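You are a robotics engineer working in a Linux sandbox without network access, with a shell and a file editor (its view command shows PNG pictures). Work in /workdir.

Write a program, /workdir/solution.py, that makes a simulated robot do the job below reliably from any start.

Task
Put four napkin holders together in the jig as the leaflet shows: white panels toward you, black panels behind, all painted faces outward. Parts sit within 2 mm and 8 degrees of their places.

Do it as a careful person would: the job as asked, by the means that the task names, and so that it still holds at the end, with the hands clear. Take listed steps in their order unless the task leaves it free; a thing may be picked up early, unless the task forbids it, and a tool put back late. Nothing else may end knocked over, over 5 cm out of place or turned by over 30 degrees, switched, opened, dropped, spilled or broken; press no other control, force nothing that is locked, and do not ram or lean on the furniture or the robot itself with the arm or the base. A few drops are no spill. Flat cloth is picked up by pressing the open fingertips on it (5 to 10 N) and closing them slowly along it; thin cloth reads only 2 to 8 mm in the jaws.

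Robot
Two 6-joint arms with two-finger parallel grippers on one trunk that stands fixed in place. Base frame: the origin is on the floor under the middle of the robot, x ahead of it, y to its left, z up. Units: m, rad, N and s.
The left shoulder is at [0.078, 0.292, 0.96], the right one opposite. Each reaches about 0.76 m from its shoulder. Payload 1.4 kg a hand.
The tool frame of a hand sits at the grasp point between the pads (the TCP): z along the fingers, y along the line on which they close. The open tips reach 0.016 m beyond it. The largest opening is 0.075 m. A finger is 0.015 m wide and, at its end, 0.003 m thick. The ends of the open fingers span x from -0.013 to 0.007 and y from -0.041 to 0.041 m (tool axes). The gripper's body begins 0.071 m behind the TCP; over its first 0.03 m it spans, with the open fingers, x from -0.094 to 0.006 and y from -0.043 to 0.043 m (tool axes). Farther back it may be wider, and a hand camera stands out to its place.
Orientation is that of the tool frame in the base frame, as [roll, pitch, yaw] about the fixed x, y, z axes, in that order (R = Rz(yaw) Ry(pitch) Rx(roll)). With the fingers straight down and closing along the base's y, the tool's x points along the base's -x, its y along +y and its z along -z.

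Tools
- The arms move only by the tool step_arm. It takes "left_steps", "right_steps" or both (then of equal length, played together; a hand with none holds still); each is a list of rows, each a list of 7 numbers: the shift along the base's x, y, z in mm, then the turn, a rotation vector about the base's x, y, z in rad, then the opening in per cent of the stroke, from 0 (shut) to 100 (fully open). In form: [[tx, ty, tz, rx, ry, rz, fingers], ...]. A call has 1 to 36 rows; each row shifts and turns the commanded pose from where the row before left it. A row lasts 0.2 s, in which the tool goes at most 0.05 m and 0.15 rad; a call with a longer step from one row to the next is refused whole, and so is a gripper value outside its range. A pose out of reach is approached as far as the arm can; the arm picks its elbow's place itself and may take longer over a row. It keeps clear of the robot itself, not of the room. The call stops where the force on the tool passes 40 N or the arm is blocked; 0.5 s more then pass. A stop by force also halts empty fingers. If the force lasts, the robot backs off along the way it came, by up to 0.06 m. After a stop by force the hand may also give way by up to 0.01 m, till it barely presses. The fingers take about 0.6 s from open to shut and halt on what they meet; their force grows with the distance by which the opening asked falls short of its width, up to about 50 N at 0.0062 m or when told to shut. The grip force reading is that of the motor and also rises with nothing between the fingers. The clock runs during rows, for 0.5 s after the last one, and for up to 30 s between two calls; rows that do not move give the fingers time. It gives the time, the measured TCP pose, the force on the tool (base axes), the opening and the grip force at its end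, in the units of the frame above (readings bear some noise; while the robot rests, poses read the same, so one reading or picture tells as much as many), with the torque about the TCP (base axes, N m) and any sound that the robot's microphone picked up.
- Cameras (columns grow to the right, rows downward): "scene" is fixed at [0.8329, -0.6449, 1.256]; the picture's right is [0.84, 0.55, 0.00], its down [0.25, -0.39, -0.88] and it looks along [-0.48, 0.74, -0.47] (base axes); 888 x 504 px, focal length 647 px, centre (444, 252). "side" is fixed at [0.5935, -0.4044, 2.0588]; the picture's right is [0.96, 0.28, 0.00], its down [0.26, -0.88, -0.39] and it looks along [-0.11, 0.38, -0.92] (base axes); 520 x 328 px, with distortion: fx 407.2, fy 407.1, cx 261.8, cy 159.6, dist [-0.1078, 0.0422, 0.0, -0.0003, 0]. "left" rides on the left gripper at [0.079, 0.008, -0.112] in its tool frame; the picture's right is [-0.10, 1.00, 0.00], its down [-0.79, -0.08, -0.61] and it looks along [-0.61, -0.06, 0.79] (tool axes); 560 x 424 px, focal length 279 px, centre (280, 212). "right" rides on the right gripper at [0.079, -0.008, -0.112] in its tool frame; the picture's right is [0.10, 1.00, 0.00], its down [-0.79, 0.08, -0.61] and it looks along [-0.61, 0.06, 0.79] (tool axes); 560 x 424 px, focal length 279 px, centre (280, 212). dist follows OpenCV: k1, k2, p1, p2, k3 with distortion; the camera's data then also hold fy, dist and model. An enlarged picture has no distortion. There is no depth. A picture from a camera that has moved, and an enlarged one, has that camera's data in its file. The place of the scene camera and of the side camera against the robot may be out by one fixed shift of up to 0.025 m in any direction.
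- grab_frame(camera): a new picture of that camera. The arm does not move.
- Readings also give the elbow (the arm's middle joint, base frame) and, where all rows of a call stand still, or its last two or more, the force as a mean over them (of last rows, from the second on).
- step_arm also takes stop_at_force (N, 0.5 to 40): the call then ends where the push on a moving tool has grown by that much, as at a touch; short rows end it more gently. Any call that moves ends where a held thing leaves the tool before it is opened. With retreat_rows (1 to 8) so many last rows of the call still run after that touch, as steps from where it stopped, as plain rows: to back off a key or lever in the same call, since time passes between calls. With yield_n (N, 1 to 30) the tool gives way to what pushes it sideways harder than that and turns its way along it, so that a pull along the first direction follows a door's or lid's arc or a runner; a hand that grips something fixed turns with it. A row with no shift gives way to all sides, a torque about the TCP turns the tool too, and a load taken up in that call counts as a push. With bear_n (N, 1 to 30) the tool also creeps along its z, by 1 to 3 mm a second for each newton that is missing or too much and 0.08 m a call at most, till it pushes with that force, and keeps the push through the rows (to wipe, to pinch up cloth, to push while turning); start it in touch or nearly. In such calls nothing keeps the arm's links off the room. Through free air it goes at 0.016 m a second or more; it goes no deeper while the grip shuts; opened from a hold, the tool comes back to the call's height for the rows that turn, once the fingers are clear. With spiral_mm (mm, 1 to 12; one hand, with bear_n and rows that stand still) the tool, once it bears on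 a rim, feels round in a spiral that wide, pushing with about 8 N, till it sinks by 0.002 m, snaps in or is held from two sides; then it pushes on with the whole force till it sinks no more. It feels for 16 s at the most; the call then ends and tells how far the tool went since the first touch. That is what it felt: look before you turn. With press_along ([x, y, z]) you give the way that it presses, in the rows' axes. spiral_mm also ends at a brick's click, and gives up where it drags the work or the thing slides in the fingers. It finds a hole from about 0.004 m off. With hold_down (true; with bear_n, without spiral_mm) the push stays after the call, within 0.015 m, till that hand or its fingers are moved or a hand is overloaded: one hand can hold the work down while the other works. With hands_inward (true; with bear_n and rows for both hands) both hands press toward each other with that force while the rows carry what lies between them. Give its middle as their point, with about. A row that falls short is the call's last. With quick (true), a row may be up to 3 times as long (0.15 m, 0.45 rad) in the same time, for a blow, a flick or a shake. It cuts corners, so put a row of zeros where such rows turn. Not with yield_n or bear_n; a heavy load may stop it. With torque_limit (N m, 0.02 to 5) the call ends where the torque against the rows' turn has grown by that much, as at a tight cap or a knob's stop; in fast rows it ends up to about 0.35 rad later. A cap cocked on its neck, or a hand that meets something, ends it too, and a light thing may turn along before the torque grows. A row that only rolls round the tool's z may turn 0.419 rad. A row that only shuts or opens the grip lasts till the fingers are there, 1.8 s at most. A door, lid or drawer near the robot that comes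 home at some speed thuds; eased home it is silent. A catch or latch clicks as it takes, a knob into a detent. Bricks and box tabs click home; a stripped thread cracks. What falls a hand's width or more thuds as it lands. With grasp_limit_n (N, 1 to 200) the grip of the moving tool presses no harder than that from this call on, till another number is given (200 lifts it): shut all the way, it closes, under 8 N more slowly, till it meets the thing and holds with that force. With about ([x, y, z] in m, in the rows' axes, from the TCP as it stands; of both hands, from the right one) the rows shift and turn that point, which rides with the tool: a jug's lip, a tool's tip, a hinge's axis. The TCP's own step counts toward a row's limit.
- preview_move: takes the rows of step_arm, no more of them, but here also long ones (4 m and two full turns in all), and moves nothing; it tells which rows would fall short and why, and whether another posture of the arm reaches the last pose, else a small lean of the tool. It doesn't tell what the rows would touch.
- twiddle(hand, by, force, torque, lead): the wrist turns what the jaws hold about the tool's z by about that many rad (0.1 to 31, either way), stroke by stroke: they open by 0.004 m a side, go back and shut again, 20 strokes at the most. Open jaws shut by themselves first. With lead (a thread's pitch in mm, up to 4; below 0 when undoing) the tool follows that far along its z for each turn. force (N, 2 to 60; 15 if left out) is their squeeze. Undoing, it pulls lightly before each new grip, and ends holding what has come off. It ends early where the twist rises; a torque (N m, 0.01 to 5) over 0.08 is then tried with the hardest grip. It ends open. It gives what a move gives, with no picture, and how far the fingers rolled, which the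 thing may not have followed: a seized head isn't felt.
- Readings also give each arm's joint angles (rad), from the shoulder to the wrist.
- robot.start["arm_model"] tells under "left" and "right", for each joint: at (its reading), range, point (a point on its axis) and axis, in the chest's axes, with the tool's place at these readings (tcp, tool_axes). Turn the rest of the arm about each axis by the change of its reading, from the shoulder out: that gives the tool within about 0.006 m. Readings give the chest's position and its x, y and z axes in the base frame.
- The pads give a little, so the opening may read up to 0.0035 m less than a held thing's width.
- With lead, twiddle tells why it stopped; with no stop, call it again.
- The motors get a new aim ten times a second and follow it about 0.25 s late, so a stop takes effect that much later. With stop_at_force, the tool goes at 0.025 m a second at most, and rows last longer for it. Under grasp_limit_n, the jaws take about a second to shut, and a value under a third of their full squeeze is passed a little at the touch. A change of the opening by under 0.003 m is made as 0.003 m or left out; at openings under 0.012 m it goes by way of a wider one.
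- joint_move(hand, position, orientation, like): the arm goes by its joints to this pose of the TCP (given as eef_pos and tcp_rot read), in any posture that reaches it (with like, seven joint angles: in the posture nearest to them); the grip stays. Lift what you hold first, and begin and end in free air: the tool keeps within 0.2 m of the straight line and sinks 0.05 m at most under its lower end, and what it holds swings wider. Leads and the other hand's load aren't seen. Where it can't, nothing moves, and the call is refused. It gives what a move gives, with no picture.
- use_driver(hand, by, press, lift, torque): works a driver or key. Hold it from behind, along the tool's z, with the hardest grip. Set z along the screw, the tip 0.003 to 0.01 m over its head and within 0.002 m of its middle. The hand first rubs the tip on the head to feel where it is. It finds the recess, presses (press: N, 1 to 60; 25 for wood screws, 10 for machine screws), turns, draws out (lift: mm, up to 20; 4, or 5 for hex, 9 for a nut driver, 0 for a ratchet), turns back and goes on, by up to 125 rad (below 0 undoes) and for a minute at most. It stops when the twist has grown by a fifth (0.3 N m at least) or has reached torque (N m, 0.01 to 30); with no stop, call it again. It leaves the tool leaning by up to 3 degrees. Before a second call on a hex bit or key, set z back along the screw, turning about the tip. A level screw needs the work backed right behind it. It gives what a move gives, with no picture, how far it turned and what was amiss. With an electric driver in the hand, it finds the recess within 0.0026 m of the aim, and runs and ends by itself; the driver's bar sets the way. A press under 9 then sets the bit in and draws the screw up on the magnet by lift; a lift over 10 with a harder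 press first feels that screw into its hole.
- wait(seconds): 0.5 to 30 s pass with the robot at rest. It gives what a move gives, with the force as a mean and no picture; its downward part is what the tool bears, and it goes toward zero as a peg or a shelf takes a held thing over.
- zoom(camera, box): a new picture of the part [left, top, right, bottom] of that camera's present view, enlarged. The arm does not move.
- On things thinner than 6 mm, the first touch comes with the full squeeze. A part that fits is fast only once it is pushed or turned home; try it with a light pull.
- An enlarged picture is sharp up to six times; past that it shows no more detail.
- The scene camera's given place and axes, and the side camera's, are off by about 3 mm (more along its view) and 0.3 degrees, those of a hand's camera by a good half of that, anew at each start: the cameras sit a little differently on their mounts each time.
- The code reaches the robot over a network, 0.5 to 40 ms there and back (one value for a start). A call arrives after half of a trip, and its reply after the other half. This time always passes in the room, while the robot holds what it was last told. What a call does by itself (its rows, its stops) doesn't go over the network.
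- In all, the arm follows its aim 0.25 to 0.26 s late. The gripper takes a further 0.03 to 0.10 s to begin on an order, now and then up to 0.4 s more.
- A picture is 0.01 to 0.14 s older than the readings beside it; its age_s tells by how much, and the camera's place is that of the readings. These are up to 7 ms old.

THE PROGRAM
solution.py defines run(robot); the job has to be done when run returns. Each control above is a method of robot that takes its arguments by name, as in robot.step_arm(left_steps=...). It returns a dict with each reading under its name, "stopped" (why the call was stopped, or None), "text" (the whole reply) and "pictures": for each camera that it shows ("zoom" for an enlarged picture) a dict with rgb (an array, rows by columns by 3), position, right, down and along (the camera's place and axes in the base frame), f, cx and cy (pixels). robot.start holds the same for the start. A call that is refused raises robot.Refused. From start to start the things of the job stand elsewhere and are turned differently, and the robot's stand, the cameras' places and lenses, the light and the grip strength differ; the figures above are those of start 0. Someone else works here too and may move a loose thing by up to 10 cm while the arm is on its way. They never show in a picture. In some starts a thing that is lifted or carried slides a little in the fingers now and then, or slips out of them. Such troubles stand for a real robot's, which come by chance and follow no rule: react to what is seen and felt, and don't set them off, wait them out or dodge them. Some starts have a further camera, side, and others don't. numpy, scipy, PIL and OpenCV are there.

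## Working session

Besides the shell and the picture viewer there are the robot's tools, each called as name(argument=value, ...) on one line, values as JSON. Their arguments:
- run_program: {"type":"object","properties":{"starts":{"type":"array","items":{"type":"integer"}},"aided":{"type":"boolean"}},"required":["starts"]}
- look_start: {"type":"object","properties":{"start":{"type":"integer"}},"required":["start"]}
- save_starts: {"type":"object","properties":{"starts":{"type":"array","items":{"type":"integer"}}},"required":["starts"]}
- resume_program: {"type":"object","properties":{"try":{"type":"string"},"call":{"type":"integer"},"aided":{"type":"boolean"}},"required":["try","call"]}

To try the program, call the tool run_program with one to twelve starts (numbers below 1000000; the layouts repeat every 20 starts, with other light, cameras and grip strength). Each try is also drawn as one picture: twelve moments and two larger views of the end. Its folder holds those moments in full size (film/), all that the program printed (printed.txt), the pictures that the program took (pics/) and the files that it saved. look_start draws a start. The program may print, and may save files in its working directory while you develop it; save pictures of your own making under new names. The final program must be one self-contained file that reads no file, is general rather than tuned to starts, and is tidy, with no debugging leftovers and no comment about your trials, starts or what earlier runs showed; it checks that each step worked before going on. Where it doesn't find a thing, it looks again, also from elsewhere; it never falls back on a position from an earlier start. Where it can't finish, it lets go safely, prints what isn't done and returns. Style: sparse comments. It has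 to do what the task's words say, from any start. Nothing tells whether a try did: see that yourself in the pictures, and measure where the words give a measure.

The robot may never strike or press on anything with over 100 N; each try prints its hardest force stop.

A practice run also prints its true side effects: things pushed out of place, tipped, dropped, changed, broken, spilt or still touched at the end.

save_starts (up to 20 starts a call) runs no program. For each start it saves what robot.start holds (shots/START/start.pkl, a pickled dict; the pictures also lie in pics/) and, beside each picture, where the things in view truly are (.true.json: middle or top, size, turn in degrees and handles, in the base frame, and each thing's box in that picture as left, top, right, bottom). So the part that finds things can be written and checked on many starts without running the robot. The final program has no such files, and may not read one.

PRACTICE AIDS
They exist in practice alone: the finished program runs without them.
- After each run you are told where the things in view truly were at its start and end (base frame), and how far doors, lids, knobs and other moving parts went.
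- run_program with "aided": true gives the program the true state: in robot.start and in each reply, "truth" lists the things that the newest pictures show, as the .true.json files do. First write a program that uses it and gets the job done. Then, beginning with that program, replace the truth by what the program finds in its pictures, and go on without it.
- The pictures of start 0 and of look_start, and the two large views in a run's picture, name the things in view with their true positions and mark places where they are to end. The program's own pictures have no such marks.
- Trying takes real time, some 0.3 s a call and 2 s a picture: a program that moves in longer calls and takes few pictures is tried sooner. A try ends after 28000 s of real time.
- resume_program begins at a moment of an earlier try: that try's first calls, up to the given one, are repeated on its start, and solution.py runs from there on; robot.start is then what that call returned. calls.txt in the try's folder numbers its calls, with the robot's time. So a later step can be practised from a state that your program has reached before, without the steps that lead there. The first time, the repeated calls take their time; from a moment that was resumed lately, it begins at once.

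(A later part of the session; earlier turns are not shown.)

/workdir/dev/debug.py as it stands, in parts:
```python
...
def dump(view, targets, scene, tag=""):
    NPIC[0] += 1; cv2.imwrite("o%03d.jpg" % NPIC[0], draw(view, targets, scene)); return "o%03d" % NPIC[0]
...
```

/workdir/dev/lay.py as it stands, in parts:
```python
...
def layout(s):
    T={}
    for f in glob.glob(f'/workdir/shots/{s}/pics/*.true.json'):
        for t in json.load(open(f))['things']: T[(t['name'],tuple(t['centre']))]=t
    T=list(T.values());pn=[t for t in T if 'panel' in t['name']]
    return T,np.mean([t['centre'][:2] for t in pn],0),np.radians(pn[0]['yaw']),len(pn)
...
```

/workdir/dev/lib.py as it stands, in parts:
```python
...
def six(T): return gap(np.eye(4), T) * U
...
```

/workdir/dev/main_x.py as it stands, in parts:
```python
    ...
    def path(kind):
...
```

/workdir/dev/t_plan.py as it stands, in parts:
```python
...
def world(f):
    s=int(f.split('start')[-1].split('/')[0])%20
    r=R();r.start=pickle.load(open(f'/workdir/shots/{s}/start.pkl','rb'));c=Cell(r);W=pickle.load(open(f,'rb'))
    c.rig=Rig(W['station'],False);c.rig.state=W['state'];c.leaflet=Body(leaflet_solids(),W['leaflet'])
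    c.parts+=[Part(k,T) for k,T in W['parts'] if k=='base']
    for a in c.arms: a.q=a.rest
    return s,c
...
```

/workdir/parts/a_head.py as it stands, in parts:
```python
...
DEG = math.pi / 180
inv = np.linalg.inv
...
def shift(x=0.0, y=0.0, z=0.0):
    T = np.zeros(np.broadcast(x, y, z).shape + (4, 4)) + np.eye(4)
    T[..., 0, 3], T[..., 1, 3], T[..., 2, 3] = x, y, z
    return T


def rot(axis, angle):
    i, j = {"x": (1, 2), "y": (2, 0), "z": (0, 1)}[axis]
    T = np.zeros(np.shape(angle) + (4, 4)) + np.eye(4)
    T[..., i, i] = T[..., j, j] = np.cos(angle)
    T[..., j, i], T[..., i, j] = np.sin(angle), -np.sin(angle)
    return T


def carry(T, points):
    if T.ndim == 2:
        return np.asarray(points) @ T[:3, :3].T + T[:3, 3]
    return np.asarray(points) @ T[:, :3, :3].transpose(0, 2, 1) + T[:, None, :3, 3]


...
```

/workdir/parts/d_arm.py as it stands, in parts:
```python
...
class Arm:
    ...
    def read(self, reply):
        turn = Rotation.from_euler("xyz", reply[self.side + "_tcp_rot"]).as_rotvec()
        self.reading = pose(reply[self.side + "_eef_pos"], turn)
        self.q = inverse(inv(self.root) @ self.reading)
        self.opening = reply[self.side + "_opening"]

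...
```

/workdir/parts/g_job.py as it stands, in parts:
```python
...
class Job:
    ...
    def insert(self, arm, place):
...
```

```bash
cd /workdir; cat parts/f_plan.py
```

```text
# ---------------------------------------------------------------- choosing grips

HALF_TURN = rot("z", math.pi)
REGRIP = 20.0
TABLE_EDGE = -0.195


class Grips:
    """Tool poses in a part's frame, the width that they hold, and what speaks against each."""

    def __init__(self, poses, width, cost):
        self.poses, self.width, self.cost = poses, width, cost + np.zeros(len(poses))
        self.opening = min(width + 0.011, STROKE)

    def where(self, chosen):
        return Grips(self.poses[chosen], self.width, self.cost[chosen])

    def best(self, extra, count):
        """The cheapest few, once this is added to their cost."""
        total = self.cost + extra
        return Grips(self.poses, self.width, total).where(np.argsort(total)[:min(count, np.isfinite(total).sum())])


def edge_grips(top, width, depth, places):
    """Across a lying part whose upper face has the frame top, with the fingertips this deep."""
    along, tilt, cant, flip = grid(np.array(places) * MM, np.arange(-52, 53, 6.5) * DEG,
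                                   np.array([0, 9, -9, 18, -18]) * DEG, [0, math.pi])
    height = -depth + 6.3 * MM * abs(np.sin(tilt)) - 0.44 * width * abs(np.sin(cant))
    poses = shift(along, 0, height) @ rot("x", cant) @ rot("z", flip) @ rot("y", math.pi + tilt) @ shift(z=-0.016)
    return Grips(top @ poses, width, tilt ** 2 + 20 * abs(along) + 8 * abs(cant))


def face_grips():
    """On the faces of a panel, from all round its rim."""
    rim = np.array([(x, z) for x in (-38, -26, -13, 0, 13, 26, 38) for z in (11, 57)]
                   + [(x, z) for x in (-38, 38) for z in (26, 42)]) * MM
    spot, tilt, flip = grid(range(len(rim)), np.arange(-180, 180, 7.5) * DEG, [0, math.pi])
    x, z = rim[spot.astype(int)].T
    poses = shift(x, 0, z) @ rot("y", math.pi + tilt) @ rot("z", flip)
    tips, roots = (abs(carry(poses, [[0, 0, depth]])[:, 0] - [0, 0, 0.0344]) for depth in (0.016, -0.024))
    fits = (tips[:, 0] < 0.044) & (tips[:, 2] < 0.028) & ((roots[:, 0] > 0.05) | (roots[:, 2] > 0.0344))
    return Grips(poses, 0.003, 0.5 * tilt ** 2 + 15 * abs(x)).where(fits)


GRIPS = {"base": [edge_grips(top, 0.05, 0.0047, [0, 4, -4, 15, -15, 28, -28, 36, -36, 42, -42]) for top in FACES["base"]],
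         "white": [face_grips()] + [edge_grips(top, 0.069, 0.0027, [0, 6, -6]) for top in FACES["white"]]}
GRIPS["black"] = GRIPS["white"]


class Place:
    """Where a part belongs: a pocket of the jig, or a pair of slots in the base that lies in a pocket."""

    def __init__(self, name, kind, T, pocket=None):
        self.name, self.kind, self.local, self.pocket, self.part = name, kind, T, pocket, None

    @property
    def T(self):
        if self.pocket is None:
            return self.local
        return (self.pocket.part.T if self.pocket.part else self.pocket.local) @ self.local

    def variants(self):
        return [self.T, self.T @ HALF_TURN] if self.kind == "base" else [self.T]


def rise(kind):
    """How far a part is lifted before it travels."""
    return 0.045 if kind == "base" else 0.095


def held(arm):
    return Grips(arm.grasp[None], arm.width, 0)


def effort(arm, tools, opening, lift, bodies, slack=0):
    """Cost of working at each tool pose and rising from it; infinite where the arm cannot. Slack trims the margins."""
    q = arm.joints(shift(z=np.array([0, 0.15, 0.5, 1]) * lift)[:, None] @ tools)
    margin = leeway(q).min(0) + 0.05 * slack
    able = np.flatnonzero(margin > 0)
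    for level in q:
        if len(able):
            able = able[arm.room(level[able], bodies, opening) > -(0.4 + 1.5 * slack) * MM]
    cost = np.full(len(tools), np.inf)
    cost[able] = 0.15 / (margin[able] + 0.05)
    return cost


def apart(holding, grips):
    """The room that each grip leaves to a hand that holds the part, also on its way in."""
    first = Body(finger_solids(min(holding.width + 0.021, STROKE)) + PALM, shift(z=1) @ holding.poses[0])
    points, margins = hand_skin(min(grips.width + 0.023, STROKE))
    tools = shift(z=1) @ grips.poses
    return np.min([clearance(carry(tools @ shift(z=-back), points), margins + 4 * MM, [first])
                   for back in (0, 0.02, 0.045)], axis=0)


class Planner:
    def __init__(self, cell):
        self.cell, self.failures = cell, 0

    def surroundings(self, *without):
        return self.cell.scene(*without) + [self.cell.trunk()]

    def picking(self, arm, part, grips):
        return effort(arm, part.T @ grips.poses, grips.opening, rise(part.kind), self.surroundings(part))

    def placing(self, arm, part, grips, place, slack=0):
        """Cost of setting a part in its place with each grip, for each way round."""
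        cost = np.full((len(place.variants()), len(grips.poses)), np.inf)
        steady = ((abs(grips.poses[:, 0, 3]) < 0.031 + 0.005 * slack) & (grips.poses[:, 2, 2] < -0.6 + 0.06 * slack)
                  & (abs(grips.poses[:, 1, 1]) > 0.9))
        bodies = self.surroundings(part)
        for row, T in zip(cost, place.variants()):
            row[steady] = effort(arm, T @ grips.poses[steady], grips.opening - 0.003, rise(part.kind), bodies, slack)
        return cost

    def setters(self, arm, part, place, count):
        """The best grips with which this arm can set a part in its place."""
        grips = GRIPS[part.kind][0]
        return grips.best(self.placing(arm, part, grips, place).min(0), count)

    @staticmethod
    def covers(part, place):
        """Whether a loose part is in the way of a place."""
        column = np.vstack([carry(shift(z=z) @ place.T, SKINS[place.kind]) for z in (0, 0.006, 0.012)])
        return clearance(column[None], 0, [part])[0] < 3 * MM

    def open_places(self, part, places):
        others = [other for other in self.cell.loose() if other is not part]
        return [place for place in places if not any(self.covers(other, place) for other in others)]

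    def onward(self, arm, part, grips, places):
        """Cost of getting a part from each grip of this arm into one of the places."""
        if part.kind == "base" and grips.poses[0, 2, 2] < 0:
            cost = np.full(len(grips.poses), REGRIP)
        else:
            own = any(len(self.setters(arm, part, place, 1).poses) for place in places)
            cost = np.full(len(grips.poses), (2 if own else 3) * REGRIP)
            for place in places:
                final = self.setters(arm.other, part, place, 6)
                for k in range(len(final.poses)):
                    spare = apart(final.where([k]), grips)
                    cost = np.minimum(cost, np.where(spare > 3 * MM, REGRIP + final.cost[k] - 100 * spare + 2, np.inf))
        for place in self.open_places(part, places):
            cost = np.minimum(cost, self.placing(arm, part, grips, place).min(0))
        return cost

    def fetch(self, part, places):
        """The cheapest way to pick a part up, as an arm and a grip, or None."""
        options = []
        for arm, grips in itertools.product(self.cell.arms, GRIPS[part.kind]):
            grips = grips.best(self.picking(arm, part, grips), 400)
            if len(grips.poses):
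                whim = random.uniform(0, 1.5 * self.failures + 1e-9, len(grips.poses))
                options.append((arm, grips.best(self.onward(arm, part, grips, places) + whim, 1)))
        return min(options, key=lambda option: option[1].cost[0], default=None)

    def resting_spot(self, arm, pockets):
        """A tool pose that lays the held base on free table, whence it can be taken to a pocket."""
        part, bodies = arm.load, self.surroundings()
        x, y, yaw = grid(np.arange(-0.42, 0.43, 0.03), np.arange(-0.16, 0.17, 0.025), np.arange(0, 360, 15) * DEG)
        spots = shift(x, y, 0.0055) @ rot("z", yaw)
        rim = carry(spots, part.skin * [1, 1, 0] + [0, 0, 0.004])
        spots = spots[(rim[..., 1].min(1) > TABLE_EDGE) & (clearance(rim, 0, bodies) > 9 * MM)]
        closing = arm.grasp[:3, 1] * np.sign(arm.grasp[1, 1])
        grasp = rot("x", -math.atan2(closing[2], closing[1])) @ arm.grasp
        lowest = carry(grasp, np.vstack([hand_skin(0.061)[0], arm.cargo]))[:, 2].min()
        grasp = shift(z=-0.005 - lowest) @ grasp
        cost = effort(arm, spots @ grasp, 0.061, 0.045, bodies)
        spots, cost = spots[np.isfinite(cost)], cost[np.isfinite(cost)]
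        onward = np.full(len(spots), np.inf)
        for taker, pocket in itertools.product(self.cell.arms, pockets):
            grips = self.setters(taker, part, pocket, 4)
            for grip, extra in zip(grips.poses, grips.cost):
                onward = np.minimum(onward, effort(taker, spots @ grip, grips.opening + 0.008, 0.045, bodies) + extra)
        if not np.isfinite(onward).any():
            raise Setback("no free spot to lay a base on")
        return spots[np.argmin(cost + onward)] @ grasp

    def meeting(self, giver, places):
        """Where the giver should hold its part out, and the grip with which the other hand takes it."""
        taker, part, bodies = giver.other, giver.load, self.surroundings()
        grips = GRIPS[part.kind][0]
        spare = apart(held(giver), grips)
        grips = grips.best(np.where(spare > 0, -100 * spare, np.inf), 600)
        grips = grips.best(self.onward(taker, part, grips, places), 600)
        ways = shift(z=np.array([0, -0.05]))
        for count in (30, 60, 60, 150, 600):
            chosen = grips.where(grips.cost < grips.cost[:1] + REGRIP / 2) if count < 600 else grips
            chosen = chosen.best(random.uniform(0, count / 100, len(chosen.cost)), count)
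            poses = shift(*carry(self.cell.rig.floor(), random.uniform((0.28, -0.2, 0.88), (0.52, 0.2, 1.05), (20000, 3))).T)
            poses[:, :3, :3] = Rotation.random(len(poses), random).as_matrix()
            poses = poses[poses[:, 1, 3] > TABLE_EDGE + 0.05]
            q = giver.joints(poses @ giver.grasp @ ways[:, None])
            keep = np.flatnonzero(leeway(q).min(0) > 0.15)[:60000 // count]
            poses, own, q = poses[keep], leeway(q[:, keep]).min(0), q[0, keep]
            reach = taker.joints(poses[:, None] @ chosen.poses @ ways[:, None, None])
            other = leeway(reach).min(0)
            cost = (0.3 / own + abs(q - giver.q) @ LEVERS + 6 * poses[:, 2, 3])[:, None] + chosen.cost
            cost = np.where(other > 0.1, cost + 0.3 / np.maximum(other, 0.1), np.inf)
            for i, k in zip(*np.unravel_index(np.argsort(cost, axis=None)[:min(150, np.isfinite(cost).sum())], cost.shape)):
                if (giver.room(q[i, None], bodies, cargo=giver.cargo)[0] > TRANSIT
                        and taker.room(reach[:, i, k], bodies + giver.bodies(q[i])[1:]).min() > 1.5 * TRANSIT):
                    return q[i], chosen.where([k])
        raise Setback("the hands find no way to meet")

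    def touches(self, part):
        """Tool poses that put the shut fingertips on a lying part where it is borne from below."""
        top = part.T @ max(FACES[part.kind], key=lambda face: (part.T @ face)[2, 2])
        half = abs(carry(inv(top) @ part.T, part.solids[0].corners)).max(0)
        spots = grid(np.linspace(-1, 1, 9), np.linspace(-1, 1, 5), 0).T * half
        gaps = clearance(carry(top, spots - [0, 0, half[2]])[:, None], 0, self.surroundings(part))
        borne = spots[gaps < gaps.min() + 1.5 * MM]
        count = 4000
        spots = borne[random.integers(len(borne), size=count)] * (1 - 0.007 / half) * random.uniform(size=(count, 1)) ** 0.5
        heading, roll = random.uniform(-math.pi, math.pi, (2, count))
        tilt = random.uniform(0, 62 * DEG, count)
        tools = rot("z", heading) @ rot("y", math.pi - tilt) @ rot("z", roll)
        tips = carry(tools, grid((-0.0055, 0.0055), (-0.003, 0.003), 0.016).T)
        low = tips[..., 2].min(1, keepdims=True)
        weight = np.exp((low - tips[..., 2]) / MM)
        tools[:, :3, 3] = carry(top, spots) - np.einsum("nk,nkc->nc", weight / weight.sum(1, keepdims=True), tips)
        return Grips(tools, 0, tilt ** 2 + 20 * norm(spots, axis=1)), top, half[2]

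    def coaxing(self, part):
        """How to drag a part to where it can be gripped: the arm, the tool's pose on it and the part's new pose."""
        touches, top, thickness = self.touches(part)
        bodies, start = self.surroundings(part), part.T
        level = shift(*top[:2, 3], thickness) @ rot("z", math.atan2(top[1, 0], top[0, 0])) @ inv(top) @ start
        drop = level[2, 3] - start[2, 3]
        heading, length = grid(np.arange(0, 360, 15) * DEG, [0.02, 0.04, 0.07, 0.1, 0.14, 0.19, 0.25])
        slides = np.c_[length * np.cos(heading), length * np.sin(heading), 0 * length]
        outline = carry(start, part.skin) + [0, 0, 1.5 * MM]
        swept = (outline + (slides[:, None] * np.linspace(0, 1, 20)[:, None])[:, :, None]).reshape(len(slides), -1, 3)
        landed = carry(level, part.skin) + slides[:, None] + [0, 0, 0.004]
        free = ((clearance(swept, 0, bodies) > min(clearance(outline[None], 0, bodies)[0], 1 * MM) - 1 * MM)
                & (clearance(landed, 0, bodies) > 3 * MM) & (landed[..., 1].min(1) > TABLE_EDGE))
        reach = [(arm, touches.best(effort(arm, shift(z=0.002) @ touches.poses, 0, 0.03, bodies), 60)) for arm in self.cell.arms]
        options = []
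        for slide, (arm, tools) in itertools.product(slides[free], reach):
            for share in (1, 0.66, 0.33):
                lowered = shift(*slide * share + [0, 0, 0.002 + drop * (share == 1)]) @ tools.poses
                tools = tools.best(effort(arm, lowered, 0, 0.03, bodies) / 3, 60)
            if len(tools.poses):
                part.T = shift(*slide) @ level
                cost = min((grips.cost + self.picking(hand, part, grips)).min()
                           for hand in self.cell.arms for grips in GRIPS[part.kind])
                far = min(norm((self.cell.rig.floor() @ hand.root - part.T)[:2, 3]) for hand in self.cell.arms)
                cost = min(cost, 30 + 40 * far) + 0.3 * tools.cost[0] + 6 * norm(slide) + random.uniform(0, 0.1 + self.failures)
                options.append((cost, arm, tools.poses[0], part.T))
        part.T = start
        return min(options, key=lambda option: option[0])[1:] if options else None
```

```bash
cd /workdir; cat parts/g_job.py
```

```text
# ---------------------------------------------------------------- the job

def squared(part, grasp):
    """A grasp as the closed jaws make it: on the part's middle plane and square to it."""
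    axis = np.eye(3)[abs(grasp[:3, 1]).argmax()]
    middle = (part.solids[0].low + part.solids[0].high) / 2
    closing = grasp[:3, 1] * np.sign(grasp[:3, 1] @ axis)
    return nudged(grasp, np.r_[axis * (middle - grasp[:3, 3]), np.cross(closing, axis)])


def sits(part, place):
    steps = [gap(T, part.T) for T in place.variants()]
    return any(norm(step[:3]) < 1.8 * MM and norm(step[3:]) < (5 if place.pocket else 1.6) * DEG for step in steps)


class Job:
    def __init__(self, robot):
        self.cell = Cell(robot)
        self.plan = Planner(self.cell)
        rows = [[Place(f"{row} {side}", "base", shift(x, y, 0.0175)) for side, x in (("left", -0.064), ("right", 0.064))]
                for row, y in (("back", 0.046), ("front", -0.046))]
        walls = [("black", shift(y=0.02) @ HALF_TURN), ("white", shift(y=-0.02))]
        # The leaflet's order: all bases, then row by row from the back, black before white.
        self.steps = [rows[0] + rows[1]] + [[Place(pocket.name, kind, T, pocket) for pocket in row]
                                            for row in rows for kind, T in walls]
        self.places = [place for step in self.steps for place in step]

    # -- taking

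    def sight(self, arm, part):
        """Find a part again from close by."""
        wide = arm.locate()
        close = arm.shoot(arm.frame(carry(part.T, part.corners), 190))
        priors = [spread((0.5, 0.3, 0.2), (1, 0.2, 0.3))] if part.racked else [spread(2, 3), spread(6, 7)]
        seen = self.cell.refit(part, [close], priors)
        if part.racked and not wide.placed:
            raise Setback("the rack is not to be made out")
        if not seen and not part.racked:
            self.cell.lose(part)

    def arrive(self, arm, part, grip, opening, height):
        """Go over a part, and tell whether it lies as expected."""
        planned = part.T
        arm.other.park()
        arm.grip(opening)
        arm.travel(arm.joints(shift(z=height) @ part.T @ grip))
        self.sight(arm, part)
        return amiss(planned, part.T) < 5 * MM

    def clasp(self, arm, part, width):
        before = arm.asked
        arm.grip(0)
        if not max(width - 0.0045, 1.2 * MM) < arm.opening < width + 0.003:
            arm.grip(before)
            raise Setback(f"the {arm.side} hand did not get the {part.kind} part")
        arm.load, arm.width, arm.grasp = part, width, squared(part, inv(part.T) @ arm.tool)
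        part.racked = False
        self.cell.sync()

    def pick(self, arm, part, grip):
        lift, bodies = rise(part.kind), self.plan.surroundings(part)
        for opening in np.minimum(grip.opening + np.array([0.009, 0.004, 0]), STROKE):
            if np.isfinite(effort(arm, part.T @ grip.poses, opening, lift, bodies)[0]):
                break
        if not self.arrive(arm, part, grip.poses[0], opening, lift):
            return

        def look():
            return arm.locate() if part.racked else self.sight(arm, part)

        arm.steer(lambda: shift(z=0.016 if grip.width > 0.01 else 0.04) @ part.T @ grip.poses[0], look, 2 * MM)
        arm.steer(lambda: part.T @ grip.poses[0], look, 1.5 * MM, 3, pace=5 * MM, stop_at_force=20)
        self.clasp(arm, part, grip.width)
        start = arm.tool
        arm.move(shift(z=0.018) @ start, pace=4 * MM)
        arm.move(shift(z=lift) @ start)

    def drag(self, part):
        """Draw a part over the table under the shut fingertips."""
        way = self.plan.coaxing(part)
        if way is None:
            raise Setback(f"a {part.kind} part lies out of reach")
        arm, touch, end = way
        grip, slide = inv(part.T) @ touch, (end - part.T)[:2, 3]
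        if not self.arrive(arm, part, grip, 0, 0.03):
            return
        arm.steer(lambda: shift(z=0.004) @ part.T @ grip, lambda: self.sight(arm, part), 2 * MM)
        press = dict(bear_n=4, press_along=[0, 0, -1])
        arm.step(np.zeros((5, 6)), **press)
        arm.move(shift(*slide) @ arm.tool, pace=8 * MM, **press)
        part.T = end
        arm.move(shift(z=0.04) @ arm.tool)
        self.sight(arm, part)

    # -- holding

    def gauge(self, arm, views):
        """Correct the held part's pose in the hand from pictures."""
        slides = [spread((2, 0.5, 2), (0.6, 2, 0.6), arm.tool), spread((8, 3, 8), (3, 10, 3), arm.tool)]
        if not self.cell.refit(arm.load, views, slides):
            raise Setback(f"the {arm.load.kind} part is not to be made out in the hand")
        arm.grasp = inv(arm.load.T) @ arm.tool

    @staticmethod
    def release(arm):
        start, arm.load = arm.tool, None
        arm.grip(arm.width + 0.009)
        arm.move(shift(z=0.045) @ start, pace=8 * MM)

    def stage(self, arm):
        """Lay the held base on the table."""
        spot = self.plan.resting_spot(arm, [pocket for pocket in self.steps[0] if not pocket.part])
        arm.other.park()
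        arm.travel(arm.joints(shift(z=0.045) @ spot))
        arm.locate()
        arm.steer(lambda: spot, arm.locate, 1.5 * MM, 3, pace=6 * MM, stop_at_force=20)
        self.release(arm)

    def hand_over(self, giver, places):
        taker, part = giver.other, giver.load
        q, grip = self.plan.meeting(giver, places)
        taker.park()
        giver.travel(q)
        giver.locate()
        taker.grip(grip.width + 0.023)

        def tool(back):
            return part.T @ grip.poses[0] @ shift(z=-back)

        def look():
            self.gauge(giver, [taker.shoot(taker.frame(carry(part.T, part.corners), 190))])

        face = part.T @ FACES[part.kind][0]
        towards = (tool(0.05) @ taker.mount - face)[:3, 3]
        towards /= norm(towards)
        normal = face[:3, 2] * np.sign(face[:3, 2] @ (towards + [0, 0, 1]))
        facing = towards + 0.8 * normal + [0, 0, 0.4]
        taker.face([face[:3, 3] + 0.006 * normal], span=(0.17, 0.24), facing=facing / norm(facing))
        look()
        taker.travel(taker.joints(tool(0.05)))
        look()
        taker.steer(lambda: tool(0.035), look, 3 * MM)
        try:
            taker.steer(lambda: tool(0), look, 2 * MM, 3, pace=6 * MM, stop_at_force=20)
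            self.clasp(taker, part, grip.width)
        except Setback:
            taker.move(tool(0.05), pace=8 * MM)
            raise
        giver.load = None
        giver.grip(giver.width + 0.021)
        giver.move(giver.tool @ shift(z=-0.05), pace=8 * MM)

    # -- setting in

    def lay_in(self, arm, home, look):
        """Dip one corner of a base into its pocket, slide it against the walls and lay it flat."""
        signs = np.array([(1, 1, 0), (1, -1, 0), (-1, 1, 0), (-1, -1, 0)])
        corners = shift(*(signs * [0.05, 0.025, 0] - [0, 0, 0.0055]).T)
        dips = home @ corners @ rot("x", -5 * DEG * signs[:, 1]) @ rot("y", 2.5 * DEG * signs[:, 0]) @ inv(corners)
        cost = effort(arm, shift(z=0.006) @ dips @ arm.grasp, 0.05, 0.01, self.plan.surroundings(), slack=1)
        k = np.argmin(cost + random.uniform(0, 0.2, 4))

        def tool(T, out, up):
            return shift(*(out * home[:3, :3] @ signs[k] + [0, 0, up]) * MM) @ T @ arm.grasp

        arm.steer(lambda: tool(dips[k], -2.5, 7), look, 1.5 * MM)
        arm.follow([arm.tool, tool(dips[k], -2.5, 0), tool(dips[k], 3, 0), tool(home, 3, -3), tool(home, 0, -2)], 1.5 * MM)
        look()
        return carry(inv(home) @ arm.load.T, grid((-0.05, 0.05), (-0.025, 0.025), 0).T)[:, 2].max() < 2.4 * MM

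    @staticmethod
    def slot_in(arm, place, look):
        """Lower a panel's tabs into their slots; where they land beside them, lift, correct and lower again."""
        def tool(height):
            return shift(z=height) @ place.T @ arm.grasp

        arm.steer(lambda: tool(0.008), look, 1.6 * MM, 3)
        way = [arm.tool]
        for _ in range(6):
            step = damped(gap(arm.load.T, place.T)) * [1, 1, 0, 1, 1, 1]
            above = nudged(way[-1], step) if len(way) > 1 else nudged(arm.tool, step)
            depth = 0.011 if len(way) > 1 else (arm.load.T - place.T)[2, 3] + 0.0025
            arm.follow(way + [above, shift(z=-depth) @ above], 1.8 * MM)
            look()
            log("   LAND", gap(place.T, arm.load.T) * U)
            if (arm.load.T - place.T)[2, 3] < 3 * MM:
                for _ in range(3):
                    if carry(inv(place.T) @ arm.load.T, [[-0.04, 0, 0], [0.04, 0, 0]])[:, 2].max() < 1 * MM:
                        return True
                    arm.move(shift(z=-0.002) @ tool(0), pace=1 * MM)
                    look()
                return False
            way = [arm.tool, shift(z=0.011) @ arm.tool]
        return False

    def insert(self, arm, place):
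        cell, part, helper = self.cell, arm.load, arm.other
        way = np.argmin(self.plan.placing(arm, part, held(arm), place, slack=1))

        def tool(height):
            return shift(z=height) @ place.variants()[way] @ arm.grasp

        helper.park()
        arm.travel(arm.joints(tool(rise(part.kind))))
        arm.locate()
        around = carry(place.T, grid((-0.06, 0.06), (-0.03, 0.03), (-0.005, 0.02)).T)
        if place.pocket:
            arm.move(tool(0.03))
            helper.face(carry(place.T, grid((-0.04, 0, 0.04), 0, 0.004).T), span=(0.16, 0.24),
                        facing=np.array([0, -0.82, 0.57]), bodies=arm.bodies(arm.joints(tool(0))))

        def second_view():
            return [helper.locate(helper.frame(np.vstack([around, carry(part.T, part.corners)])))] if place.pocket else []

        def look():
            views = [arm.locate(arm.frame(around, 260))] + second_view()
            if not any(view.placed for view in views):
                raise Setback("the jig is not to be made out")
            if place.pocket:
                cell.refit(place.pocket.part, views, [spread((0.3, 0.3, 0.02), (0.02, 0.02, 0.3))])
            self.gauge(arm, views)
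            log("   LOOK err", gap(place.variants()[way], part.T) * U)

        look()
        for _ in range(4):
            if not np.isfinite(self.plan.placing(arm, part, held(arm), place, slack=1.5)[way, 0]):
                raise Setback(f"the {part.kind} part lies badly in the hand")
            arm.steer(lambda: tool(0.014), look, 4 * MM)
            if self.slot_in(arm, place, look) if place.pocket else self.lay_in(arm, place.variants()[way], look):
                break
            arm.move(shift(z=0.016) @ arm.tool, pace=5 * MM)
            look()
        else:
            raise Setback(f"the {part.kind} part does not go in")
        self.release(arm)
        if not cell.refit(part, [arm.locate(arm.frame(around, 260))] + second_view(), [spread(1, 1.5), spread(5, 6)]):
            cell.lose(part)
        log("   FINAL err", gap(place.variants()[way], part.T) * U)
        if not sits(part, place):
            raise Setback(f"the {part.kind} part does not sit")
        if not place.pocket:
            part.T = part.T @ HALF_TURN if way else part.T
            part.T = nudged(place.T, gap(place.T, part.T) * [1, 1, 0, 0, 0, 1])
        place.part, part.seat, self.plan.failures = part, place, 0

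    # -- the whole

    def deliver(self, arm, places):
        """Set the held part in, or pass it on to a better grip."""
        part, plan = arm.load, self.plan
        if arm.width > 0.01:
            self.gauge(arm, [arm.shoot(arm.frame(carry(part.T, part.corners)))])
        places = plan.open_places(part, places)
        costs = [plan.placing(arm, part, held(arm), place, slack=1).min() for place in places]
        log("HOLD", arm.side, six(arm.grasp), np.array(costs))
        if np.isfinite(costs).any():
            self.insert(arm, places[np.argmin(costs)])
        elif part.kind == "base" and arm.grasp[2, 2] < 0:
            self.stage(arm)
        else:
            self.hand_over(arm, places)

    def choose(self, places):
        """Pick up the most fitting part for one of these places, or make one fit to be picked up."""
        cell, plan, kind, options = self.cell, self.plan, places[0].kind, []
        for part in cell.loose(kind):
            way = plan.fetch(part, places)
            cost = way[1].cost[0] if way else 5 * REGRIP + random.uniform()
            cost -= 6 * REGRIP * any(plan.covers(part, place) for place in places) + 3 * REGRIP * (not part.racked)
            # The hand leans over the jig to reach the far black panels, so they go first.
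            options.append((cost - 900 * part.T[1, 3] * (kind == "black"), part, way))
        _, part, way = min(options, key=lambda option: option[0])
        log("CHOOSE", kind, six(part.T), [round(o[0], 1) for o in options], way and (way[0].side, six(way[1].poses[0]), way[1].cost))
        if way:
            self.pick(way[0], part, way[1])
        else:
            self.drag(part)

    def inspect(self):
        """Look the holders over from both sides, and open the places whose parts do not sit."""
        views = []
        for arm in self.cell.nearest_arms(np.zeros(3))[::-1]:
            arm.other.park()
            side = -0.45 if arm.side == "left" else 0.45
            try:
                arm.face([[0, 0, 0.1]], span=(0.2, 0.28), facing=np.array([side, -0.45, 0.77]))
            except Setback:
                continue
            views.append(arm.locate(arm.frame(grid((-0.13, 0.13), (-0.09, 0.09), (0, 0.09)).T)))
        views = [view for view in views if view.placed]
        if not views:
            raise Setback("the holders are not to be made out")
        for place in self.places[::-1]:
            part = place.part
            seen = self.cell.refit(part, views, [spread(0.5, 1), spread(3, 4)])
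            log("   INSPECT", place.kind, place.name, seen, gap(place.T, part.T) * U)
            if seen is False or not sits(part, place):
                place.part = part.seat = None
        return all(place.part for place in self.places)

    def withdraw(self):
        """Lift the hands that are down among things."""
        for arm in self.cell.arms:
            if arm.room(arm.q[None], self.cell.scene(), cargo=arm.cargo)[0] < TRANSIT:
                arm.move(shift(z=0.045) @ arm.tool, pace=8 * MM)

    def work(self):
        cell = self.cell
        for _ in range(200):
            try:
                if self.plan.failures:
                    self.withdraw()
                places = next(filter(None, ([place for place in step if not place.part] for step in self.steps)), [])
                holder = next((arm for arm in cell.arms if arm.load), None)
                if holder:
                    self.deliver(holder, places)
                elif cell.missing():
                    cell.search()
                elif places:
                    self.choose(places)
                elif self.inspect():
                    return
            except Setback as reason:
                log("SETBACK", reason)
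                self.plan.failures += 1
                if self.plan.failures > 12:
                    raise
        raise Setback("the work makes no headway")
```

```bash
cd /workdir; cat dev/mock.py dev/lay.py dev/lib.py dev/debug.py dev/main_t.py dev/build.sh dev/lg.sh dev/mkworld.py
```

```text
"""Kinematic dry run of the whole job from true layouts."""
exec(open('dev/lib.py').read())
import traceback, collections
V=os.environ.get('V')
def log(*a):
    if V and a[0] in('CHOOSE','HOLD','SETBACK'): print('   ',*a)
    if a[0]=='SETBACK': EV.append('!'+str(a[1])[:40])
class Robot:
    def __init__(s,start):
        s.start=Fake(start).start; s.hold={}; s.t=0
        s.T={h:pose(s.start[h+'_eef_pos'],Rotation.from_euler('xyz',s.start[h+'_tcp_rot']).as_rotvec()) for h in('left','right')}; s.o={'left':.075,'right':.075}
    def step_arm(s,**k):
        for h in s.T:
            for r in k.get(h+'_steps',[]):
                assert norm(r[:3])<=50 and norm(r[3:6])<=.15,r
                s.T[h]=nudged(s.T[h],np.r_[np.array(r[:3])*MM,r[3:6]]); s.o[h]=r[6]*.00075; s.t+=.2
        s.t+=.5; out={'stopped':None}
        for h in s.T: out.update({h+'_eef_pos':s.T[h][:3,3],h+'_tcp_rot':Rotation.from_matrix(s.T[h][:3,:3]).as_euler('xyz'),h+'_opening':max(s.o[h],s.hold.get(h,0))})
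        return out
class Dummy: placed=True
Arm.locate=lambda s,b=None:Dummy(); Arm.shoot=lambda s,b=None:Dummy()
def refit(self,part,views,priors):
    if part not in [a.load for a in self.arms]:
        for p in JOB.places:
            if p.kind==part.kind and not p.part:
                for T in p.variants():
                    if amiss(T,part.T)<.008: part.T=T
    return True
Cell.refit=refit
_clasp=Job.clasp
def clasp(self,arm,part,width): self.cell.robot.hold[arm.side]=width-.001; _clasp(self,arm,part,width)
Job.clasp=clasp
def wrap(n,f):
    def g(self,*a):
        EV.append(n[0]+(a[0].side[0].upper() if hasattr(a[0],'side') else '')); 
        for arm in self.cell.arms:
            if not arm.load: self.cell.robot.hold[arm.side]=0
        return f(self,*a)
    setattr(Job,n,g)
for n in('pick','insert','hand_over','stage','drag'): wrap(n,getattr(Job,n))
def setup(start,seed):
    global JOB,EV,random
    random=np.random.default_rng(seed); EV=[]
    w=pickle.load(open(f'tmp/lay_{start}.pkl','rb'))
    JOB=job=Job(Robot(start)); cell=job.cell; cell.rig=Rig(w['station'],False)
    for arm in cell.arms: cell.rig.state[arm.block][:9]=random.normal(size=9)*np.r_[.5,.5,.8,1.5,1.8,2.2,.3,.3,.3]*DEG+np.r_[[0]*6,.6,0,.6]*DEG
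    cell.leaflet=Body(leaflet_solids(),w['leaflet']); cell.parts+=[Part('base',T) for T in w['bases']]
    return job
if __name__=='__main__':
  for a in sys.argv[1:]:
    job=setup(int(a)%20,int(a)); t=time.time(); r='ok'
    try: job.work()
    except Setback as e: r='GAVE UP'
    except Exception: traceback.print_exc(); r='CRASH'
    print(a,r,'%.0fs sim %.0f'%(time.time()-t,job.cell.robot.t),' '.join(EV).replace('iL','iL|').replace('iR','iR|').replace('| ','|')[:330],flush=True)
import json,pickle,glob,numpy as np
def layout(s):
    T={}
    for f in glob.glob(f'/workdir/shots/{s}/pics/*.true.json'):
        for t in json.load(open(f))['things']: T[(t['name'],tuple(t['centre']))]=t
    T=list(T.values());pn=[t for t in T if 'panel' in t['name']]
    return T,np.mean([t['centre'][:2] for t in pn],0),np.radians(pn[0]['yaw']),len(pn)
if __name__=='__main__':
  for s in range(20):
    T,C,yaw,n=layout(s);R=np.array([[np.cos(yaw),np.sin(yaw)],[-np.sin(yaw),np.cos(yaw)]])
    o=[]
    for t in T:
        if 'base' in t['name']:
            p=R@(np.array(t['centre'][:2])-C)*1000;d=min(np.hypot(t['centre'][0]-.06,t['centre'][1]-y) for y in(.3,-.3))
            o.append('(%4d %4d z%2d y%3d t%2d d%.2f)'%(*p,t['centre'][2]*1000-740,(t['yaw']-np.degrees(yaw)+90)%180-90,t['tilt'],d))
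    print(s,n,C.round(2),' '.join(sorted(o)))
  S=pickle.load(open('shots/3/start.pkl','rb'));print(S['chest position'],S['chest axes'],[j['range'] for j in S['arm_model']['left']['joints']] if 'joints' in S['arm_model']['left'] else S['arm_model']['left']);print(list(S),S['pictures']['left']['position'],S['pictures']['left']['right'],S['left_eef_pos'],S['left_tcp_rot'])
  print(np.ptp([np.r_[pickle.load(open(f'shots/{s}/start.pkl','rb'))['chest position'],np.ravel(pickle.load(open(f'shots/{s}/start.pkl','rb'))['chest axes'])] for s in range(20)],axis=0))
import glob, json, pickle, sys, time, os
for f in sorted(glob.glob('/workdir/parts/*.py')): exec(open(f).read())
from PIL import Image
np.set_printoptions(precision=2, suppress=True, linewidth=170)
U = np.repeat([1000, 1 / DEG], 3)
def six(T): return gap(np.eye(4), T) * U
def picture(path):
    p = json.load(open(path[:-4] + '.json')); p['rgb'] = np.array(Image.open(path).convert('RGB')); return p
class Fake:
    def __init__(s, start): s.start = pickle.load(open(f'/workdir/shots/{start}/start.pkl', 'rb'))
class Loader(pickle.Unpickler):
    def persistent_load(self, k): return None if k == "robot" else globals()[k]
def _noview(d):
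    v = View.__new__(View); v.__dict__.update(d); v.covers = []; v.rgb = np.zeros((v.size[1], v.size[0], 3), np.float32); return v
def checkpoint(path): return Loader(open(path, 'rb')).load()[0]
def replay(cell, arm, path, locate=True):
    v = View(picture(path)); q = inverse(inv(arm.root) @ v.stated @ inv(inv(arm.reading0) @ arm.lens.stated)); cell.rig.moved(arm, q - arm.q); arm.q = q
    cell.shoot = lambda *a: v; cell.sync()
    return arm.locate() if locate else arm.place_view(v)
def prepare(cell, start):
    s = Fake(start % 20).start
    for arm in cell.arms: arm.reading0 = pose(s[arm.side + '_eef_pos'], Rotation.from_euler('xyz', s[arm.side + '_tcp_rot']).as_rotvec())

# ---- dev only
import pickle, time, sys, traceback
np.set_printoptions(precision=2, suppress=True, linewidth=170)
U = np.repeat([1000, 1 / DEG], 3)
LOG = open("log.txt", "w"); CLOCK = [0, 0]; NPIC = [0]; DUMP = dict(fits=False)
SETBACKS = []
def log(*a):
    if a[0] == "SETBACK": SETBACKS.append("c%d %s" % (CLOCK[1], str(a[1])[:60]))
    print("%6.1f c%d" % tuple(CLOCK), *a, file=LOG, flush=True)
def six(T): return gap(np.eye(4), T) * U
def draw(view, targets, scene):
    im = np.clip(view.rgb[..., ::-1], 0, 255).astype(np.uint8).copy()
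    e = Edges(view, targets, scene, 3, 7)
    if len(e.points):
        for p, a, b in zip(e.pixels, *e.peaks()):
            cv2.circle(im, tuple(np.rint(p * 16).astype(int)), 16, (255, 255, 0) if b > .3 and abs(a) < 1 else (0, 0, 255), -1, cv2.LINE_AA, 4)
    if view.covers:
        g = np.stack(np.meshgrid(np.arange(0, view.size[0], 4.), np.arange(0, view.size[1], 4.)), -1)
        for c in cv2.findContours((view.cast(g, view.covers)[2] >= 0).astype(np.uint8), cv2.RETR_LIST, cv2.CHAIN_APPROX_SIMPLE)[0]:
            cv2.polylines(im, [(c * 4).astype(np.int32)], True, (255, 0, 255), 1)
    return im
def dump(view, targets, scene, tag=""):
    NPIC[0] += 1; cv2.imwrite("o%03d.jpg" % NPIC[0], draw(view, targets, scene)); return "o%03d" % NPIC[0]
_fit_camera, _fit_body, _note, _shoot = fit_camera, fit_body, Cell.note, Cell.shoot
def fit_camera(view, targets, scene, prior):
    views = [view]; T = view.T; r = _fit_camera(view, targets, scene, prior)
    log("  cam", views[0].name, "%.2f %d" % (r.share, r.count), gap(T, views[0].T) * U, dump(views[0], targets, scene) if DUMP["fits"] or r.share < .5 else ""); return r
def fit_body(views, body, scene, prior):
    T = body.T; r = _fit_body(views, body, scene, prior); sc = scene if body in scene else scene + [body]
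    log("  fit", getattr(body, "kind", "-"), [v.name for v in views], "%.2f %d" % (r.share, r.count), "moved", gap(T, body.T) * U, "at", six(body.T), *([dump(v, [body], sc) for v in views] if DUMP["fits"] else [])); return r
def note(self, reply):
    CLOCK[0] = reply["time_s"]; CLOCK[1] += 1; self.reply = reply; _note(self, reply)
    if reply["stopped"]: log("  STOP", reply["stopped"][:150])
def shoot(self, camera, box=None):
    CLOCK[1] += 1; v = _shoot(self, camera, box); v.name = camera[0] + str(CLOCK[1]) + ("z" if box is not None else ""); return v
Cell.note, Cell.shoot, View.name = note, shoot, "start"
_step = Arm.step
def step(self, rows, **o):
    T = self.tool if self.cell.rig else np.eye(4); rows = np.array(rows); r = _step(self, rows, **o); R = self.cell.rig.floor()[:3, :3] if self.cell.rig else np.eye(3); p = self.cell.reply
    log(" ", self.side[0], len(rows), "cmd", (np.kron(np.eye(2), R) @ rows.sum(0) * U).round(1), "got", (gap(T, self.tool if self.cell.rig else T) * U).round(1), "F", (R @ p[self.side + "_ft_force"]).round(), "open %.1f" % (self.opening * 1e3), o or ""); return r
Arm.step = step
def _step2(self, rows, **o):
    r = step(self, rows, **o)
    if "bear_n" in o: log("  TEXT", self.cell.reply["text"].split("time_s")[0][:330].replace("\n", " "), "...", self.cell.reply["text"][-200:].replace("\n", " "))
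    return r
Arm.step = _step2
class _P(pickle.Pickler):
    def persistent_id(self, o):
        if (isinstance(o, type) or o is _noview) and globals().get(o.__name__) is o and o.__module__ == View.__module__: return o.__name__
        return "robot" if o is ROBOT[0] else None
    def reducer_override(self, o):
        if isinstance(o, View): return (_noview, ({k: v for k, v in o.__dict__.items() if k not in ("rgb", "covers")},))
        return NotImplemented
def _noview(d):
    v = View.__new__(View); v.__dict__.update(d); v.covers = []; v.rgb = np.zeros((v.size[1], v.size[0], 3), np.float32); return v
class _U(pickle.Unpickler):
    def persistent_load(self, k): return ROBOT[0] if k == "robot" else globals()[k]
ROBOT = [None]
def checkpoint(job):
    reply = job.cell.__dict__.pop("reply", None)
    with open("k%04d.pkl" % CLOCK[1], "wb") as f: _P(f).dump((job, list(CLOCK)))
    job.cell.reply = reply; log("CHECKPOINT")
def restore(text):
    import base64, io, zlib
    job, CLOCK[:] = _U(io.BytesIO(zlib.decompress(base64.b64decode(text)))).load(); return job
def _wrap(cls, name):
    f = getattr(cls, name)
    def g(self, *a, **k):
        checkpoint(self); log(name.upper(), *[getattr(x, "side", getattr(x, "kind", "")) for x in a]); return f(self, *a, **k)
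    setattr(cls, name, g)
for _n in ("pick", "insert", "hand_over", "stage", "drag"):
    if hasattr(Job, _n): _wrap(Job, _n)
def run(robot):
    DUMP["fits"]=DUMPALL; ROBOT[0]=robot
    t=time.process_time()
    job=restore(STATE) if STATE else Job(robot); cell=job.cell
    try:
        if not STATE: cell.survey()
        job.work()
        for arm in cell.arms: arm.park()
        print("DONE")
    except Setback as e: print("GAVE UP",e)
    except Exception: traceback.print_exc()
    print("cpu %.0f"%(time.process_time()-t), "setbacks:", SETBACKS)
DUMPALL=True
#!/bin/bash
# dev/build.sh [main [checkpoint.pkl]] -> dev build with logging; no argument: final build
cd /workdir
if [ -z "$1" ]; then cat parts/*.py > solution.py; else
cat parts/*.py dev/debug.py dev/$1.py > solution.py
python3 -c "
import sys,zlib,base64
print('STATE=%r'%(base64.b64encode(zlib.compress(open(sys.argv[1],'rb').read())).decode() if len(sys.argv)>1 else ''))" $2 >> solution.py; fi
python3 -c "import ast;ast.parse(open('solution.py').read())"
#!/bin/bash
# dev/lg.sh run pattern [from_call to_call] [width]
sed -e 's/  */ /g' -e 's/\[ /[/g' -e 's/ \]/]/g' -e 's/np.float64//g' $1/log.txt | awk -v a=${3:-0} -v b=${4:-99999} '{c=substr($2,2)+0; if(c>=a&&c<=b)print}' | grep -E "$2" | cut -c1-${5:-160}
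import sys,pickle,os,glob;sys.path.insert(0,'/workdir');os.chdir('/workdir/tmp')
import solution as M
from solution import *
from lay import layout
class R: pass
for s in range(20):
    r=R();r.start=pickle.load(open(f'/workdir/shots/{s}/start.pkl','rb'));c=Cell(r);T,C,yaw,_=layout(s);S=shift(*C,.74)@rot('z',yaw)
    c.rig=Rig(S,False);c.shoot=lambda *a:View(r.start['pictures']['scene']);parts=[]
    for t in T:
        if 'base' not in t['name']: continue
        p=carry(inv(S),t['centre']);best=None;P=Part('base',None);sk=skin(P.solids[0],.003)
        for th in np.arange(0,360,3)*DEG:
            A=pose((0,0,0),np.array([np.cos(th),np.sin(th),0])*t['tilt']*DEG)
            X=shift(*p)@rot('z',t['yaw']*DEG-yaw-math.atan2(A[1,0],A[0,0]))@A@shift(z=.00275)
            k=clearance(carry(X,sk)[None],0,[c.station])[0]
            if best is None or k>best[0]: best=(k,X)
        parts.append(('base',best[1]));c.parts.append(Part('base',best[1]))
    v=c.scene_view();c.find_leaflet([v])
    os.makedirs(f'w_start{s}',exist_ok=True);print(s,six(c.leaflet.T)[[0,1,5]].round(),end=' ')
    pickle.dump(dict(parts=parts,leaflet=c.leaflet.T,station=S,state=c.rig.state),open(f'w_start{s}/world.pkl','wb'))
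```

```bash
cd /workdir; cat > dev/mklay.py <<'E'
exec(open('dev/lib.py').read())
sys.path.insert(0,'dev')
from lay import layout
for s in range(20):
    w=pickle.load(open(f'tmp/w_start{s}/world.pkl','rb')); S=w['station']
    T=layout(s)[0]; lf=[t for t in T if 'leaflet' in t['name'] or 'instr' in t['name']]
    L=w['leaflet']
    if lf:
        t=lf[0]; p=carry(inv(S),t['centre']); yaw=(t['yaw']*DEG-math.atan2(S[1,0],S[0,0])+math.pi/2)%math.pi-math.pi/2
        L2=shift(p[0],p[1])@rot('z',yaw)@shift(y=-.0965)
    else: L2=L
    bases=[X for k,X in w['parts'] if k=='base']
    print(s,len(bases),six(L)[[0,1,5]].round(),six(L2)[[0,1,5]].round(),[tuple(six(b)[[0,1,2,5]].round().astype(int).tolist()) for b in bases])
    pickle.dump(dict(station=S,leaflet=L2,bases=bases),open(f'tmp/lay_{s}.pkl','wb'))
E
python3 dev/mklay.py
```

```text
0 4 [ 89. 228.   7.] [ 89. 228.   7.] [(-299, 143, 6, -146), (-97, 49, 22, -43), (98, -9, 22, -136), (266, -157, 6, 15)]
1 4 [ 91. 186.  -4.] [ 91. 186.  -4.] [(-87, -53, 22, -133), (-201, 124, 6, -172), (240, -154, 6, -21), (64, 48, 22, -66)]
2 4 [ 47. 163.  -7.] [ 44. 157.  -7.] [(-105, 59, 22, -71), (-295, 131, 6, 22), (279, -154, 6, -80), (425, -72, 19, -43)]
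3 4 [ -2. 210.  15.] [ -1. 208.  16.] [(-101, -130, 16, 120), (-371, 109, 14, 154), (52, -50, 22, 114), (194, -159, 6, 164)]
4 4 [  0. 110.   0.] [  0. 110.   0.] [(-86, -49, 22, -5), (-364, 144, 6, -92), (81, -32, 21, -146), (274, -163, 6, 148)]
5 4 [  0. 110.   0.] [  0. 110.   0.] [(-308, 138, 6, 164), (-375, 46, 21, -2), (55, 14, 22, -148), (259, -165, 6, 96)]
6 4 [  0. 110.   0.] [-99. 130.  -6.] [(-400, 127, 6, -164), (-375, 47, 21, -2), (349, -70, 19, -173), (164, -140, 6, -100)]
7 4 [  0. 110.   0.] [  0. 110.   0.] [(-363, 138, 6, -22), (-375, 47, 21, -2), (458, -50, 14, -1), (393, 126, 14, -79)]
8 4 [-26. 153.  -4.] [-25. 142.  -5.] [(-80, -101, 20, -115), (-316, 130, 6, -1), (40, -28, 22, -145), (343, 77, 20, -99)]
9 4 [-17. 203.  -3.] [-17. 196.  -3.] [(-339, 139, 6, -27), (-83, -21, 22, -175), (134, 47, 22, -80), (122, -165, 6, 96)]
10 4 [-58. 234.   6.] [-55. 225.   6.] [(-74, 105, 19, -149), (-114, -1, 22, -169), (221, -155, 6, 102), (350, -105, 13, -154)]
11 4 [ 17. 116.  -8.] [-72. 209.  -4.] [(-73, 124, 6, -177), (-333, 116, 15, -86), (397, 40, 17, -96), (122, -84, 22, -95)]
12 4 [  0. 110.   0.] [ -7. 222. -12.] [(-113, -155, 6, -22), (-375, 47, 21, -2), (447, -42, 15, -2), (149, -171, 6, 166)]
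13 4 [  0. 110.   0.] [-54. 219.  10.] [(-111, 106, 19, 85), (-366, 122, 7, 86), (372, -124, 8, 63), (93, -43, 22, 170)]
14 4 [  0. 110.   0.] [ 55. 198. -15.] [(-64, -51, 22, 23), (-369, 138, 6, -86), (467, -17, 6, 86), (97, -17, 22, -86)]
15 4 [ 41. 196. -17.] [ 33. 191. -17.] [(-93, -101, 20, 97), (-50, 52, 22, -49), (427, -91, 18, -24), (260, -154, 6, -117)]
16 4 [  6. 209.   1.] [  4. 202.   1.] [(-134, -17, 22, -90), (-304, 126, 6, -12), (77, -160, 6, -72), (45, -35, 22, -121)]
17 4 [  0. 110.   0.] [126. 167.   6.] [(-123, -154, 6, 85), (-299, 140, 6, -170), (266, -138, 6, 152), (404, 3, 19, 106)]
18 4 [ -6. 187.  -5.] [ -6. 187.  -5.] [(-375, -45, 21, 2), (-288, 159, 6, 44), (460, -71, 14, -16), (85, 35, 22, -149)]
19 4 [  8. 115.  -2.] [-52. 129.   8.] [(-74, 26, 22, -54), (-375, 47, 21, -2), (103, -68, 22, -142), (453, 18, 14, 114)]
```

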